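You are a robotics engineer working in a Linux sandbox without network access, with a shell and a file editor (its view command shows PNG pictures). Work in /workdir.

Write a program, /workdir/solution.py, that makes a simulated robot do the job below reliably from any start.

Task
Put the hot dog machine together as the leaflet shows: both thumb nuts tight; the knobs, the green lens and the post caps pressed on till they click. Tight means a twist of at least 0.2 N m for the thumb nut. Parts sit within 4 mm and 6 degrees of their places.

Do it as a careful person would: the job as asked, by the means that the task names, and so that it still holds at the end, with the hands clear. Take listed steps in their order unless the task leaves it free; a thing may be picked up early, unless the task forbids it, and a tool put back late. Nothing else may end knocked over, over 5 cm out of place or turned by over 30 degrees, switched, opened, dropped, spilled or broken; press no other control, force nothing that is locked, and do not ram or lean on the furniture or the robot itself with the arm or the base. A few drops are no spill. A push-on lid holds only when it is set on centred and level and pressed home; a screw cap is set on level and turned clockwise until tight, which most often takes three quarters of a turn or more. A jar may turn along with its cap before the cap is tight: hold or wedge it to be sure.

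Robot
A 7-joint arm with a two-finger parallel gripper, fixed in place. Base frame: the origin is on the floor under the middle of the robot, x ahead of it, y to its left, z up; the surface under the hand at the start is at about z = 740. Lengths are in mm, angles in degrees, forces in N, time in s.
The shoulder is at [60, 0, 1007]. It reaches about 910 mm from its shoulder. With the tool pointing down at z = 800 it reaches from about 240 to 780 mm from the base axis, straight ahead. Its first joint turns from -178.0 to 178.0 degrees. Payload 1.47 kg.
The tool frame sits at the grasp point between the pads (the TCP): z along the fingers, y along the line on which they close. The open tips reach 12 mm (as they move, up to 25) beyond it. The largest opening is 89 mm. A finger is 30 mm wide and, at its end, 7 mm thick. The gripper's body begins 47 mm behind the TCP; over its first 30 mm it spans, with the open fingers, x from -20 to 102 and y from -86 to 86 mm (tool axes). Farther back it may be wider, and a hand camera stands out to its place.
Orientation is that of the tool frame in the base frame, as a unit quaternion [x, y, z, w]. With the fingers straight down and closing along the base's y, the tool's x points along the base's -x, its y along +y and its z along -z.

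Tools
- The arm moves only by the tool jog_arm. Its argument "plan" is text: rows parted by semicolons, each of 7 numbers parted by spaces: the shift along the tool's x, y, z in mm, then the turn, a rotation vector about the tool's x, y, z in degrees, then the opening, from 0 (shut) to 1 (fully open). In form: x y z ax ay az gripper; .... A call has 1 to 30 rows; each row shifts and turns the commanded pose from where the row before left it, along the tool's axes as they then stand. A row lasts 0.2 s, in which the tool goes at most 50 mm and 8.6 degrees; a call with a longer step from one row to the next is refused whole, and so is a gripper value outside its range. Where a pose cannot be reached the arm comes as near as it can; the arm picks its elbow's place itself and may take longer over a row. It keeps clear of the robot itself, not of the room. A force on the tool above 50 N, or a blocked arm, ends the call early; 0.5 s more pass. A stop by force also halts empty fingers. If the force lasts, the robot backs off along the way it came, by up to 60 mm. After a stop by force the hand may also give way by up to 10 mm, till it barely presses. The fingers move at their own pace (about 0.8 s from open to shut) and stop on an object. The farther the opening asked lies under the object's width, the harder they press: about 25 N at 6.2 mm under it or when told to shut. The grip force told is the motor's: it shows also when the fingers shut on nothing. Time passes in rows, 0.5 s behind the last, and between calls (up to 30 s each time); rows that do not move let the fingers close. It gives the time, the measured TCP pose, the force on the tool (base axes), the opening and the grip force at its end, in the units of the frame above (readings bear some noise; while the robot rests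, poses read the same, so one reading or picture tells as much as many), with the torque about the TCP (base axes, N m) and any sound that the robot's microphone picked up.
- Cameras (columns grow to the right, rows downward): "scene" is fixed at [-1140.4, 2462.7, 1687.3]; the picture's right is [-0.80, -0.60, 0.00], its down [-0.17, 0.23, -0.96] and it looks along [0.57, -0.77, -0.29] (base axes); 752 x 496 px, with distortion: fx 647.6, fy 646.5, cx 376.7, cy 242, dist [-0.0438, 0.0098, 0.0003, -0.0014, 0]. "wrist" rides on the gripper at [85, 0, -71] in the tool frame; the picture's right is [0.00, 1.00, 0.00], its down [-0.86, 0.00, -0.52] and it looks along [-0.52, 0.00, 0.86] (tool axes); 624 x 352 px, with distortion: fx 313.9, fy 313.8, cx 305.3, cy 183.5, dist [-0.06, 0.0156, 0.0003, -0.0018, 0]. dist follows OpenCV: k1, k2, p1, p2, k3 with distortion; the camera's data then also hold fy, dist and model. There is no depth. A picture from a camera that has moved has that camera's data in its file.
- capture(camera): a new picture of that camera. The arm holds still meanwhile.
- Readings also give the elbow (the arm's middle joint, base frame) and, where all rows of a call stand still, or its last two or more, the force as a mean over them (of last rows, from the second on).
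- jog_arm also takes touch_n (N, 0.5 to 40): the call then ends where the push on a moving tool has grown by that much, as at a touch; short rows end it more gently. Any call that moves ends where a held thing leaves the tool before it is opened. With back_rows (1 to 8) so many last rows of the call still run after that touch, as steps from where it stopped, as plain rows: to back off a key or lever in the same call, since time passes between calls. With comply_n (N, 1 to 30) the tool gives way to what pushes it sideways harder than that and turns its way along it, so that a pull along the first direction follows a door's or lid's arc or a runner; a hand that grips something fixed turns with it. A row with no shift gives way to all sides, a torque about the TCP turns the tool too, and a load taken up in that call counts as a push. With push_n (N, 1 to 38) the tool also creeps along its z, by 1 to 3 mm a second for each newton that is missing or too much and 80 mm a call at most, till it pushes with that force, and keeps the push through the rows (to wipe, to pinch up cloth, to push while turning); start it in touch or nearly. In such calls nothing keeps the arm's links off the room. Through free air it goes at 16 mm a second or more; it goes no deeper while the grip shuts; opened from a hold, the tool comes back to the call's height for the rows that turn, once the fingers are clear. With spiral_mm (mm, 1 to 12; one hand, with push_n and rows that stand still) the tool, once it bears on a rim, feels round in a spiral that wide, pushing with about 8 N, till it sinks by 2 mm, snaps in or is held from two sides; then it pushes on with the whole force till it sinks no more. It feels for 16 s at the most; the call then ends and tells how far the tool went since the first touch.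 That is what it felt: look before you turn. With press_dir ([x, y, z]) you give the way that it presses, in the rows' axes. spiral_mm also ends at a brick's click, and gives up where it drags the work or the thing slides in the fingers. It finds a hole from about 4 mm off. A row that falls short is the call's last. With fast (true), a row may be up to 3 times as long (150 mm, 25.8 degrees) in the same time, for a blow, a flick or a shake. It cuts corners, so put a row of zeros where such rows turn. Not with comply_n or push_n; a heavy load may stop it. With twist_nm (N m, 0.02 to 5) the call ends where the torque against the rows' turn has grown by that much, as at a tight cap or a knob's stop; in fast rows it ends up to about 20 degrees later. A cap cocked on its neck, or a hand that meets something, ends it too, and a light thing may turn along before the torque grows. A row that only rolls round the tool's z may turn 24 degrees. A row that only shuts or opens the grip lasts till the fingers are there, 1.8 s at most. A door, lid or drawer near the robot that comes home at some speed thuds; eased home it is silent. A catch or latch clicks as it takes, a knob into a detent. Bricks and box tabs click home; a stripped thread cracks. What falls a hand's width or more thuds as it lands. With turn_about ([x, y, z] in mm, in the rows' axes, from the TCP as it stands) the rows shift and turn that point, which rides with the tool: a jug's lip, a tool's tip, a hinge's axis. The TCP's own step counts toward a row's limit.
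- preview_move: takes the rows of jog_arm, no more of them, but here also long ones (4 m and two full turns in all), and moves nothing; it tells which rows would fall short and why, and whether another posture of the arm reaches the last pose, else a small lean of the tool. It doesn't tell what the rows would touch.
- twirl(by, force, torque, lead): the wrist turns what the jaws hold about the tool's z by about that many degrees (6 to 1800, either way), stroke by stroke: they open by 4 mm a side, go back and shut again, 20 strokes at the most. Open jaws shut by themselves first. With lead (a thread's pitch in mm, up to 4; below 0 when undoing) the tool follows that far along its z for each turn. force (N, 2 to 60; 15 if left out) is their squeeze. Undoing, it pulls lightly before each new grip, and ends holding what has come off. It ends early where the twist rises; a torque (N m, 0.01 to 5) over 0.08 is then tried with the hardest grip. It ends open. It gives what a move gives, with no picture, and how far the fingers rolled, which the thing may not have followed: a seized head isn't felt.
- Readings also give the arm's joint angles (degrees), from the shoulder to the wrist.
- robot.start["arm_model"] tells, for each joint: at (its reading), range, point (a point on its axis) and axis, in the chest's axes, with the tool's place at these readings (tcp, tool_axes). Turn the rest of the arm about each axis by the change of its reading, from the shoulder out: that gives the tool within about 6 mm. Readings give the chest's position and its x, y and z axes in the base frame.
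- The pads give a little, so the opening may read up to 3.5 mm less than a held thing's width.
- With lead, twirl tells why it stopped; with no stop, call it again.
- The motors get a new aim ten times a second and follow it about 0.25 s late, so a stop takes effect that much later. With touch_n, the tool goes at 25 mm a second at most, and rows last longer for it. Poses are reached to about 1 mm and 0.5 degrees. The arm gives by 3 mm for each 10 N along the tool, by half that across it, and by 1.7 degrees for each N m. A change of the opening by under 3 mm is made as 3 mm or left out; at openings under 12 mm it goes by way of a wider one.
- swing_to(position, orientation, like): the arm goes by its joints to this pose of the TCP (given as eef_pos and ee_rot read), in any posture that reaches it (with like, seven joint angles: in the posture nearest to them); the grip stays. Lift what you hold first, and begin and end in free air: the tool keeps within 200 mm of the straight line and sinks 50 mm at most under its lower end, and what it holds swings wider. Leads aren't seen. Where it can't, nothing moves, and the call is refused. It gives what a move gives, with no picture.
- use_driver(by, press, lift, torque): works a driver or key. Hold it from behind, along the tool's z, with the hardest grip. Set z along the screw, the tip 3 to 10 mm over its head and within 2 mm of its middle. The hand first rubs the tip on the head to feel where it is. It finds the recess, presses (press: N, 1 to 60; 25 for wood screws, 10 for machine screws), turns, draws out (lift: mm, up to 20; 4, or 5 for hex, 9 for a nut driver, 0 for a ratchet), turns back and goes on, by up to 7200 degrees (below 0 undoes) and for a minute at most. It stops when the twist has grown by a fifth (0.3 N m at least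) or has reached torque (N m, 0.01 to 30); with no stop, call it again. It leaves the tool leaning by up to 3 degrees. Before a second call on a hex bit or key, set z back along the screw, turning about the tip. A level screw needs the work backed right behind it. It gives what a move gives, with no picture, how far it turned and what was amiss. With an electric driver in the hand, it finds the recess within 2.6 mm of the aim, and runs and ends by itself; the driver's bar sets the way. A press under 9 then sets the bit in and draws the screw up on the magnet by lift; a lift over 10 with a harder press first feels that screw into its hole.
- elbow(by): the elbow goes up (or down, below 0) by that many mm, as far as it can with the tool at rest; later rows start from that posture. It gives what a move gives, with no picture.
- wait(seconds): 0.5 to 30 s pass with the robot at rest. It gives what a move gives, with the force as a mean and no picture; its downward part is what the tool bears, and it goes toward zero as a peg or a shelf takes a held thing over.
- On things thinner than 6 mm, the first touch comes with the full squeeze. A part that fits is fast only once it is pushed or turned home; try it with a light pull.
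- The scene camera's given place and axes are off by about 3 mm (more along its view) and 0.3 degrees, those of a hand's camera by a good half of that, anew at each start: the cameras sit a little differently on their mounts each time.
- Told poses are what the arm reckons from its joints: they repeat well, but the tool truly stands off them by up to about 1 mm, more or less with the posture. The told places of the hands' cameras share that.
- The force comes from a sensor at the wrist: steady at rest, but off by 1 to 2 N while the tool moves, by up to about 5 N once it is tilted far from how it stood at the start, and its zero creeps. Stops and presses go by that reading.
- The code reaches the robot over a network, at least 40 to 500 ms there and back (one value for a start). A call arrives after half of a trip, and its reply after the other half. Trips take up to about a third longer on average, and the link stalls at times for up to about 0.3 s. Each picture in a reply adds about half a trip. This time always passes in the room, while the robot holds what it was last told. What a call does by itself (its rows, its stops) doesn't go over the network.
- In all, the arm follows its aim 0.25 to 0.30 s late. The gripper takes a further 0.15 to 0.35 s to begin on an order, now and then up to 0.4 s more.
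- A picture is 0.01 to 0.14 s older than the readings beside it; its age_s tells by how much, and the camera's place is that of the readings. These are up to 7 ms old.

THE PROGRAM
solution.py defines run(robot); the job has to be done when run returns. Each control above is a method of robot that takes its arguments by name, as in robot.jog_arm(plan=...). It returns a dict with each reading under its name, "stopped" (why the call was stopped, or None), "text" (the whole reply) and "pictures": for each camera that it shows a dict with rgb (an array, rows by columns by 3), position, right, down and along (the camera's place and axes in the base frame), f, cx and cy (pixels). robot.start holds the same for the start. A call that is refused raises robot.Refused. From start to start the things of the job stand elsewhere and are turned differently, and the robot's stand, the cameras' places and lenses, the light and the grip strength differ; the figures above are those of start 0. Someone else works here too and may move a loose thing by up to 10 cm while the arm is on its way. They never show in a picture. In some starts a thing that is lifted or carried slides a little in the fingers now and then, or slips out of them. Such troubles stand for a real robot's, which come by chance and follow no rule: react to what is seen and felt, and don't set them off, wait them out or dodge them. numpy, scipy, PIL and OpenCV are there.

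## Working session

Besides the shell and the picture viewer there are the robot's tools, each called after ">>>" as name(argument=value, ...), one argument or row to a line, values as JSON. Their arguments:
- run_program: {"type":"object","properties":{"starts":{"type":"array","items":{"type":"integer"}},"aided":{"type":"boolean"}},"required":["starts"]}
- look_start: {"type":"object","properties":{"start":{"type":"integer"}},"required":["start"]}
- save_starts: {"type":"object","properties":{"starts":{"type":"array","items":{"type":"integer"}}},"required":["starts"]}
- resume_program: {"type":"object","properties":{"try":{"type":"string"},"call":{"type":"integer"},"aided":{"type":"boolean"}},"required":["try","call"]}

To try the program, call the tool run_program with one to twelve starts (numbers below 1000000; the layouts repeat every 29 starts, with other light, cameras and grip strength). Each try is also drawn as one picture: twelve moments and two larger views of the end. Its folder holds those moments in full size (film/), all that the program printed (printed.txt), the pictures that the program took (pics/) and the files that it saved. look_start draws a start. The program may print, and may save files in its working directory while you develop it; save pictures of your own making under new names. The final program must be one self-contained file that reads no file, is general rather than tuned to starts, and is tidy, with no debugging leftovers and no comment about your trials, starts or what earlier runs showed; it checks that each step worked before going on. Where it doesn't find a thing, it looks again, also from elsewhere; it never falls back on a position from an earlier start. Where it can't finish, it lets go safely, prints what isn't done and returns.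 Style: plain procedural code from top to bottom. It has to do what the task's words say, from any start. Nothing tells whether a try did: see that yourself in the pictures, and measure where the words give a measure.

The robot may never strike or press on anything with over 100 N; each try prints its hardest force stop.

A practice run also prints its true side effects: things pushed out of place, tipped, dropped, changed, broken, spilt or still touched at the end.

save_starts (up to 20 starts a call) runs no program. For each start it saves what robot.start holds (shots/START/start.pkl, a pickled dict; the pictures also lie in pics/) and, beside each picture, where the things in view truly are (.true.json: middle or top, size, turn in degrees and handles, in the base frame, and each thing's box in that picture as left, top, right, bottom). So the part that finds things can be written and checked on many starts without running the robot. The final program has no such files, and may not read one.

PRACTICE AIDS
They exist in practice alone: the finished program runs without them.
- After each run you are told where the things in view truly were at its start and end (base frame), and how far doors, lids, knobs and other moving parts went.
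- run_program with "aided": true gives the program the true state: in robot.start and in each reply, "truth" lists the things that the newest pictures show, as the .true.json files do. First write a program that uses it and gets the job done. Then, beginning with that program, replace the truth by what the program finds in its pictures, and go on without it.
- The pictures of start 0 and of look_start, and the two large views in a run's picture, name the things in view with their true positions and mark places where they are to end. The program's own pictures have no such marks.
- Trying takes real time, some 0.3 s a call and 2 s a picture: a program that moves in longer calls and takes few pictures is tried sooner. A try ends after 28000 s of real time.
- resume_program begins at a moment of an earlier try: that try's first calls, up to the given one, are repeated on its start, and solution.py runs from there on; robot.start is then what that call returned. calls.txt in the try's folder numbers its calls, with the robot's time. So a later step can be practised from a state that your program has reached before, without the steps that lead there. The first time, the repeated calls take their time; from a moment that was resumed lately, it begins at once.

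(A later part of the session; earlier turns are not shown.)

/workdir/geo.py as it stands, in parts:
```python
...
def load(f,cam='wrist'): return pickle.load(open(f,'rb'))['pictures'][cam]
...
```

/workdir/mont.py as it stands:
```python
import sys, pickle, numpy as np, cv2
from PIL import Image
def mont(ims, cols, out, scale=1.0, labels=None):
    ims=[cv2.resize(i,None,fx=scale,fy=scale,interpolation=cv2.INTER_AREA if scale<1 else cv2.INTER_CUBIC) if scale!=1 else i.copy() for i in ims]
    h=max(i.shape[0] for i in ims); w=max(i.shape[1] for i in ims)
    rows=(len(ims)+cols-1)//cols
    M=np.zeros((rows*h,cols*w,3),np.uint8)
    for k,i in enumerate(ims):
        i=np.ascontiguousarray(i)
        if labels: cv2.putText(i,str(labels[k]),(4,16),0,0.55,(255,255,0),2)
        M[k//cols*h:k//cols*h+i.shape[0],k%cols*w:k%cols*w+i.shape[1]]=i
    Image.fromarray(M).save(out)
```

View /workdir/tmp/b.png

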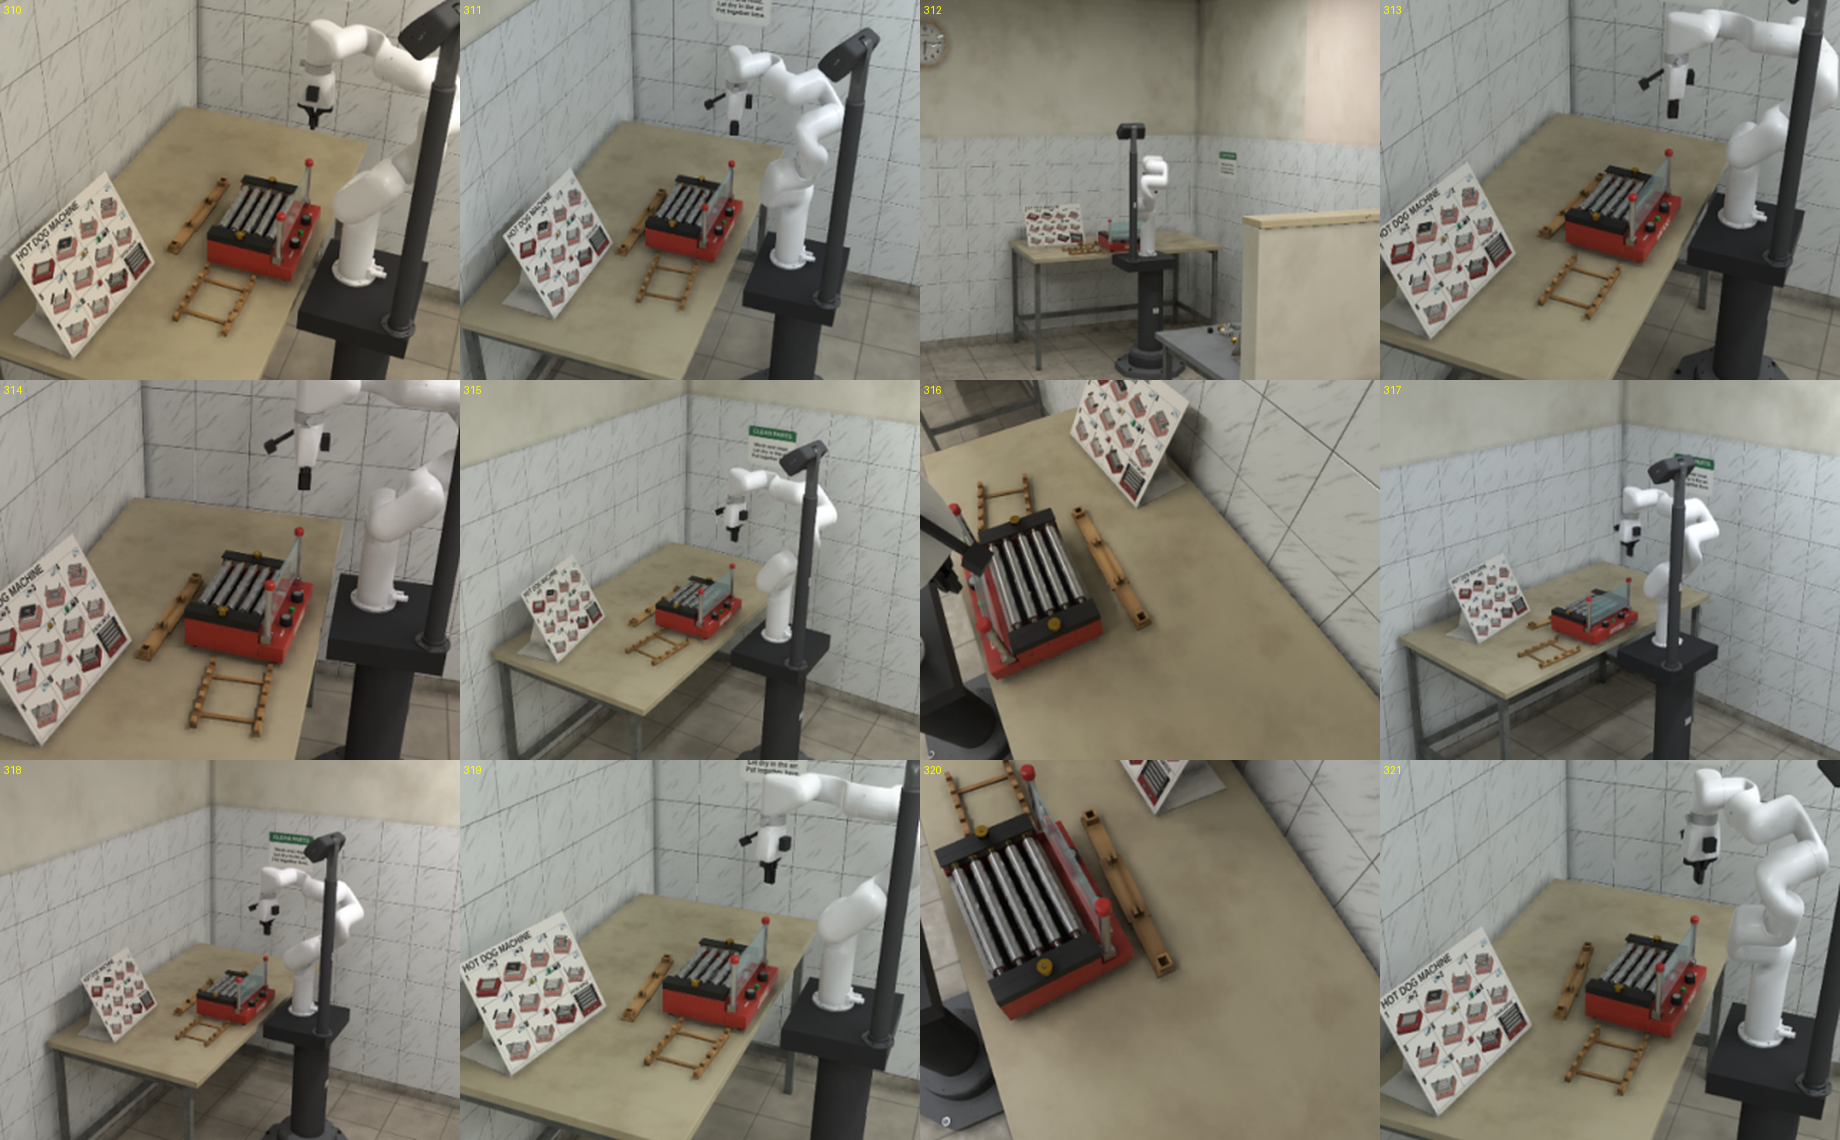

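View /workdir/tmp/a.png

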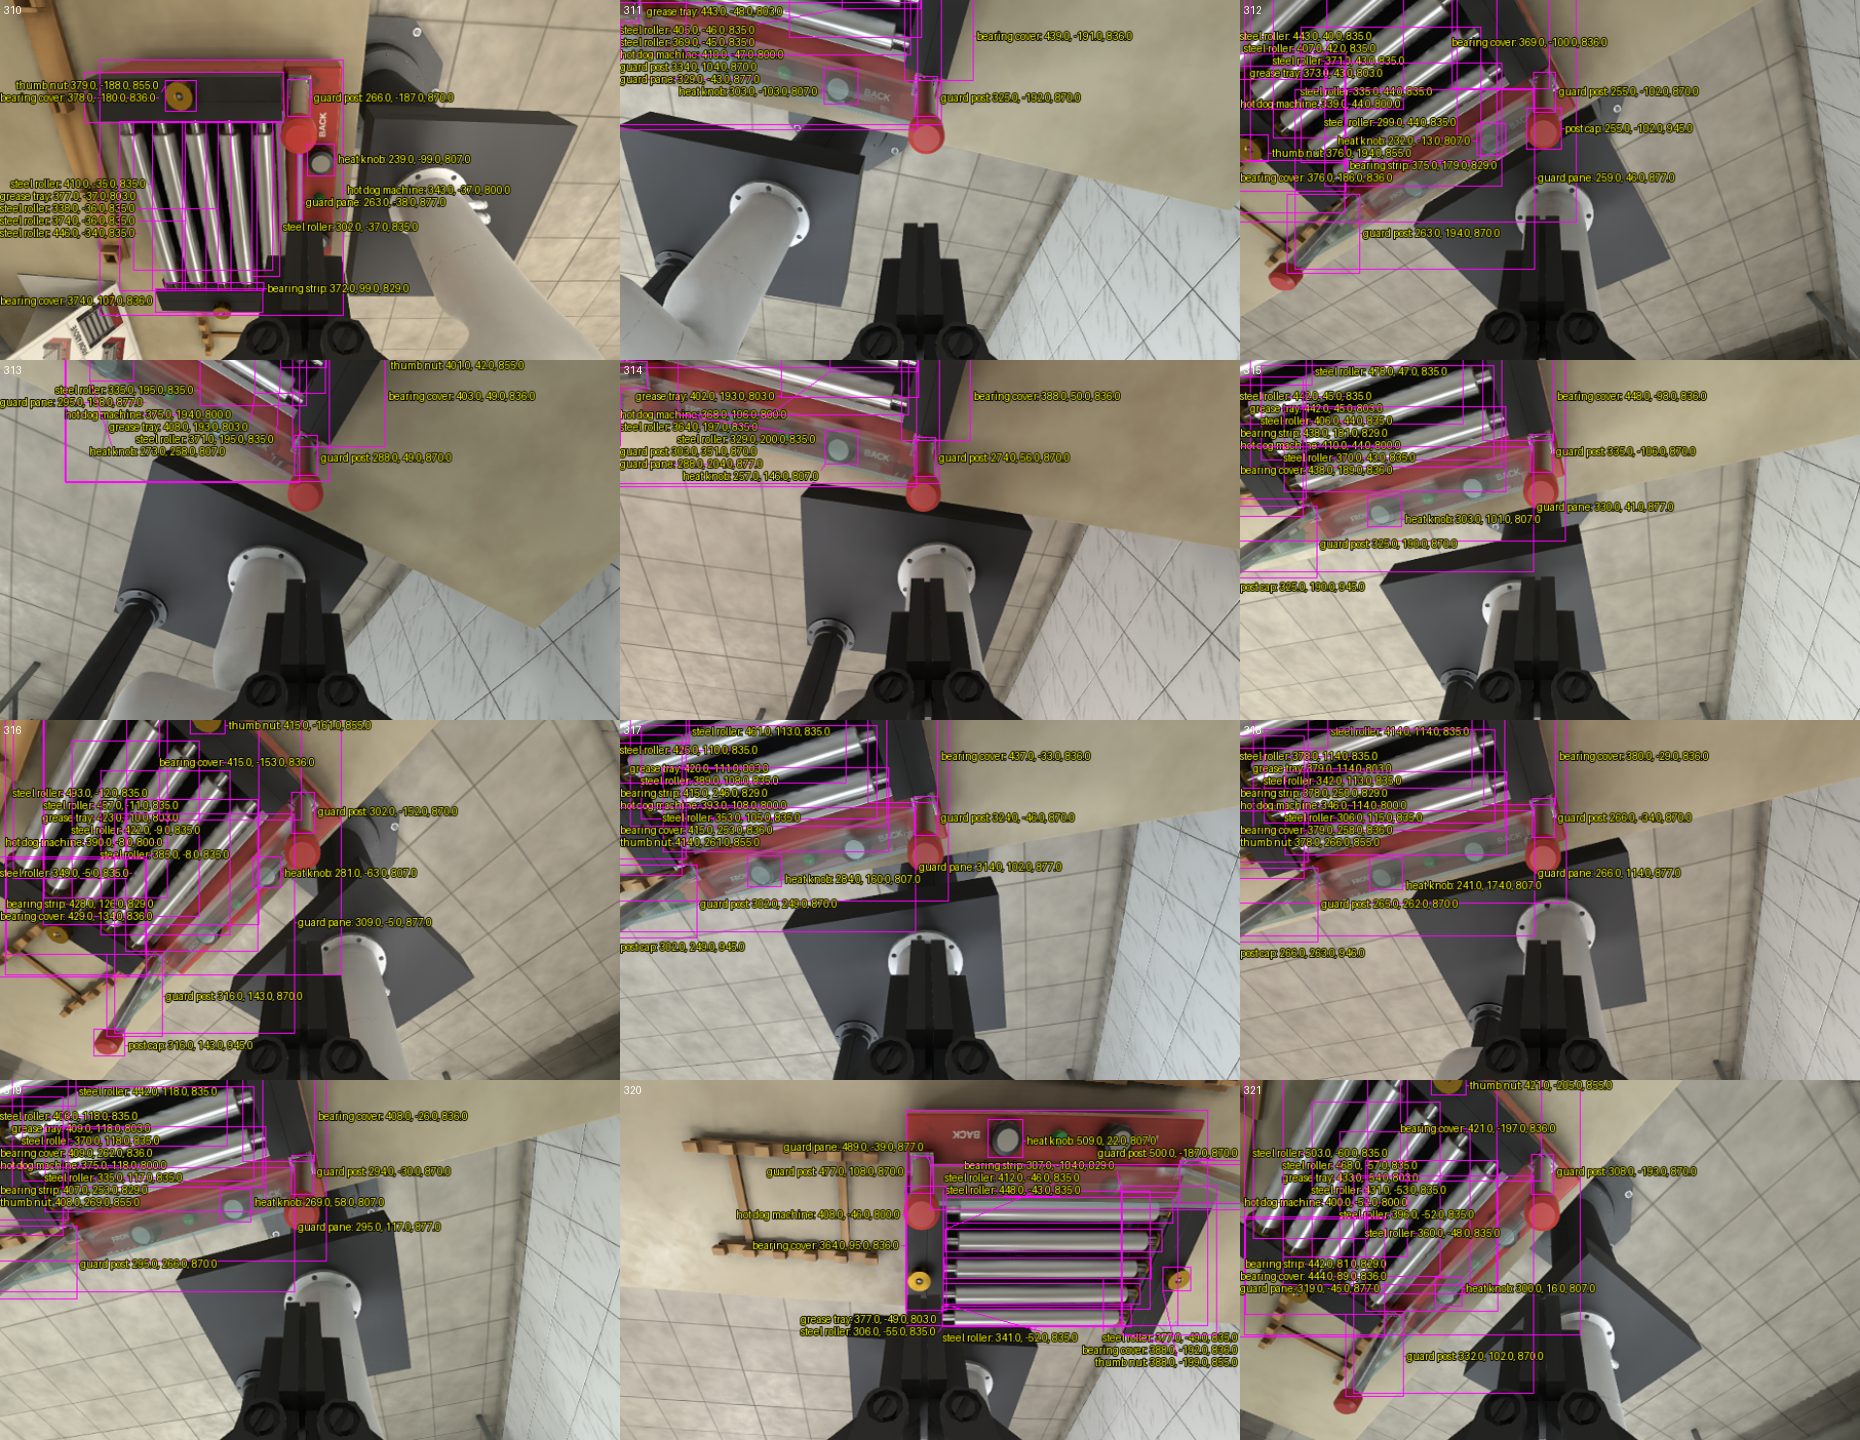

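```bash
cd /workdir; cat tmp/pv.py; grep -n "stopped on its way" -B8 -A2 src/b_arm.py; python3 - <<'E'
import json,glob,os
for s in (319,320,321):
    r='runs/055_start%d'%s
    calls=[l.split() for l in open(r+'/calls.txt') if l[0].isdigit()]
    caps=[(int(c[0]),float(c[1])) for c in calls if c[3]=='capture']
    fs=sorted(glob.glob(r+'/pics/*_wrist.json'))
    print(s,len(caps),len(fs))
    print(' '.join('%s:%d(%d,%d,%d)'%(os.path.basename(f)[:3],c[1],*json.load(open(f))['position']) for f,c in list(zip(fs[-len(caps):],caps))[18:]))
E
```

```text
import sys,numpy as np
sys.path.insert(0,'/workdir')
from PIL import Image
from mont import mont
run=sys.argv[1];ids=[a for a in sys.argv[2:] if '=' not in a];o=dict(a.split('=') for a in sys.argv[2:] if '=' in a)
mont([np.array(Image.open('/workdir/runs/%s/pics/%03d_wrist.png'%(run,int(i))).convert('RGB')) for i in ids],int(o.get('c',2)),'/workdir/tmp/%s.png'%o.get('o','a'),float(o.get('s',1)),ids)
38-        for left in range(count, 0, -1):
39-            steps.append(step_between(here, goal) / left)
40-            here = here @ step_pose(steps[-1])
41-    return jog(steps, **options)
42-
43-
44-def move(poses, stride=45.0):
45-    if not follow(poses, stride):
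46:        raise Mishap('the arm was stopped on its way')
47-
48-
319 77 78
063:134(496,-181,965) 068:141(495,-181,844) 077:154(472,-31,1122) 080:160(419,-163,1151) 083:165(344,-284,1123) 088:177(440,-68,1037) 090:182(410,-180,1060) 094:189(339,-269,1037) 097:197(495,-172,964) 102:203(496,-172,844) 118:233(408,202,1015) 123:245(458,596,929) 127:252(459,596,849) 143:298(370,569,905) 148:307(375,589,829) 162:342(511,-50,1123) 165:346(460,-184,1151) 168:353(394,-309,1123) 172:367(472,-91,986) 175:373(460,-183,1004) 178:379(415,-265,986) 183:394(489,-129,929) 187:400(489,-129,848) 203:436(450,376,1002) 220:483(450,422,1004) 240:531(452,466,1004) 262:580(453,508,1004) 283:628(450,373,1000) 302:674(320,-327,937) 307:680(319,-328,847) 327:732(466,-388,936) 331:738(465,-388,846) 346:776(618,-529,897) 350:783(619,-530,836) 394:1027(398,-523,897) 399:1033(398,-523,837) 448:1306(510,647,898) 452:1312(511,647,837) 473:1359(830,-152,898) 477:1364(829,-152,837) 497:1412(754,-161,897) 501:1417(753,-162,837) 522:1464(592,248,1026) 526:1470(593,248,966) 541:1504(352,329,1076) 544:1513(614,46,1026) 548:1518(615,46,965) 555:1550(294,53,1041) 570:1578(379,-41,1077) 573:1584(295,53,1076) 576:1591(296,349,1077) 580:1600(606,233,1037) 584:1607(599,232,927) 616:1660(339,339,1076) 620:1672(655,-361,898) 624:1678(655,-361,837) 643:1736(377,-52,1077) 646:1744(797,55,898) 650:1750(796,55,838)
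320 83 84
067:144(483,-338,964) 072:151(483,-338,844) 090:184(381,-134,1014) 095:198(512,592,929) 100:205(514,590,849) 119:253(456,425,929) 123:260(457,425,848) 140:308(481,193,1002) 158:348(480,237,1004) 177:391(481,282,1003) 196:434(480,327,1004) 214:476(480,368,1004) 219:485(281,453,1123) 222:491(394,367,1150) 225:498(477,252,1123) 230:512(307,437,1044) 233:518(395,365,1067) 236:524(456,271,1045) 239:533(481,366,1004) 259:578(501,-471,936) 263:584(500,-472,847) 277:620(461,-536,937) 281:627(460,-540,846) 299:673(616,-507,898) 303:679(615,-507,837) 345:965(371,-598,887) 349:971(379,-598,828) 360:992(569,-393,1123) 363:998(498,-522,1151) 366:1005(357,-564,1123) 372:1021(533,-467,914) 376:1027(485,-514,927) 379:1034(426,-545,914) 384:1050(605,-435,842) 388:1056(580,-451,791) 402:1086(455,-246,1122) 405:1093(347,-339,1150) 408:1098(228,-415,1122) 411:1110(364,-274,914) 414:1117(329,-332,927) 417:1123(279,-377,913) 420:1134(372,-404,897) 425:1140(372,-404,837) 463:1374(759,-11,898) 467:1380(758,-12,837) 484:1417(675,-407,898) 488:1422(673,-408,838) 506:1461(776,-127,898) 510:1466(776,-127,838) 528:1508(593,-145,1026) 532:1514(593,-145,965) 548:1564(577,-221,1076) 551:1571(590,56,1026) 555:1577(590,56,966) 569:1607(558,129,1076) 572:1614(505,-273,1076) 574:1620(483,22,1076) 578:1627(594,-129,1038) 582:1633(596,-130,928) 620:1692(576,-224,1077) 623:1701(444,-679,898) 627:1707(443,-678,838) 645:1748(560,113,1076) 648:1756(779,-225,898) 653:1762(779,-227,838)
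321 88 89
070:161(473,-338,964) 075:168(473,-338,844) 093:205(425,-137,1014) 098:220(561,590,929) 103:227(561,591,849) 119:265(433,426,928) 124:273(432,426,848) 145:325(500,218,1002) 163:376(500,264,1003) 183:428(500,307,1003) 202:478(500,350,1003) 220:526(500,215,1001) 242:577(404,-691,936) 246:584(404,-691,846) 256:609(441,16,1122) 258:615(416,-123,1150) 262:622(331,-237,1123) 267:660(428,-48,1097) 269:666(416,-143,1116) 272:673(375,-231,1097) 276:692(491,-180,1042) 280:699(491,-179,951) 290:724(469,-216,1123) 293:730(388,-332,1150) 295:735(287,-433,1123) 298:749(428,-245,989) 300:754(388,-332,1008) 303:762(313,-394,990) 307:773(426,-409,937) 311:780(427,-410,847) 327:826(444,-501,934) 331:834(443,-502,844) 347:876(532,-437,888) 351:883(538,-442,828) 391:1107(468,-499,888) 395:1114(474,-503,829) 438:1380(664,428,897) 442:1387(663,428,837) 463:1439(663,-436,897) 467:1445(663,-436,837) 487:1498(797,-298,911) 491:1505(796,-298,841) 510:1555(621,27,1024) 514:1562(620,27,966) 529:1599(410,132,1076) 533:1610(651,-173,1026) 538:1619(650,-172,966) 545:1653(310,-105,1033) 553:1681(315,-98,1044) 560:1710(316,-104,1042) 569:1746(647,-167,992) 580:1772(681,-115,1122) 583:1779(662,-256,1150) 586:1786(590,-378,1123) 590:1802(672,-183,1083) 593:1809(662,-258,1098) 596:1816(617,-318,1083) 601:1831(649,-171,1026) 605:1838(648,-171,966) 622:1879(375,-244,1076) 625:1889(323,18,1076) 628:1897(300,-276,1076) 632:1907(649,-157,1038) 636:1915(651,-155,927) 667:1976(430,120,1064) 672:1991(579,-384,888) 676:1998(587,-387,828) 693:2044(391,-290,1033) 699:2057(423,-577,859) 703:2064(445,-583,804)
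```

```bash
cd /workdir; python3 tmp/pv.py 055_start319 68 80 90 147 2>/dev/null; python3 - <<'E'
from PIL import Image, ImageDraw
L=[(319,68),(319,90),(319,148),(319,175),(320,349),(320,376),(320,414),(321,246),(321,269),(321,545),(321,560),(321,593)]
M=Image.new('RGB',(3*624,4*352))
for i,(s,n) in enumerate(L):
    im=Image.open('runs/055_start%d/pics/%03d_wrist.png'%(s,n)).convert('RGB');ImageDraw.Draw(im).text((4,4),'%d %d'%(s,n),fill=(255,255,0));M.paste(im,(i%3*624,i//3*352))
M.save('tmp/a.png')
E
```

```text
(no output)
```

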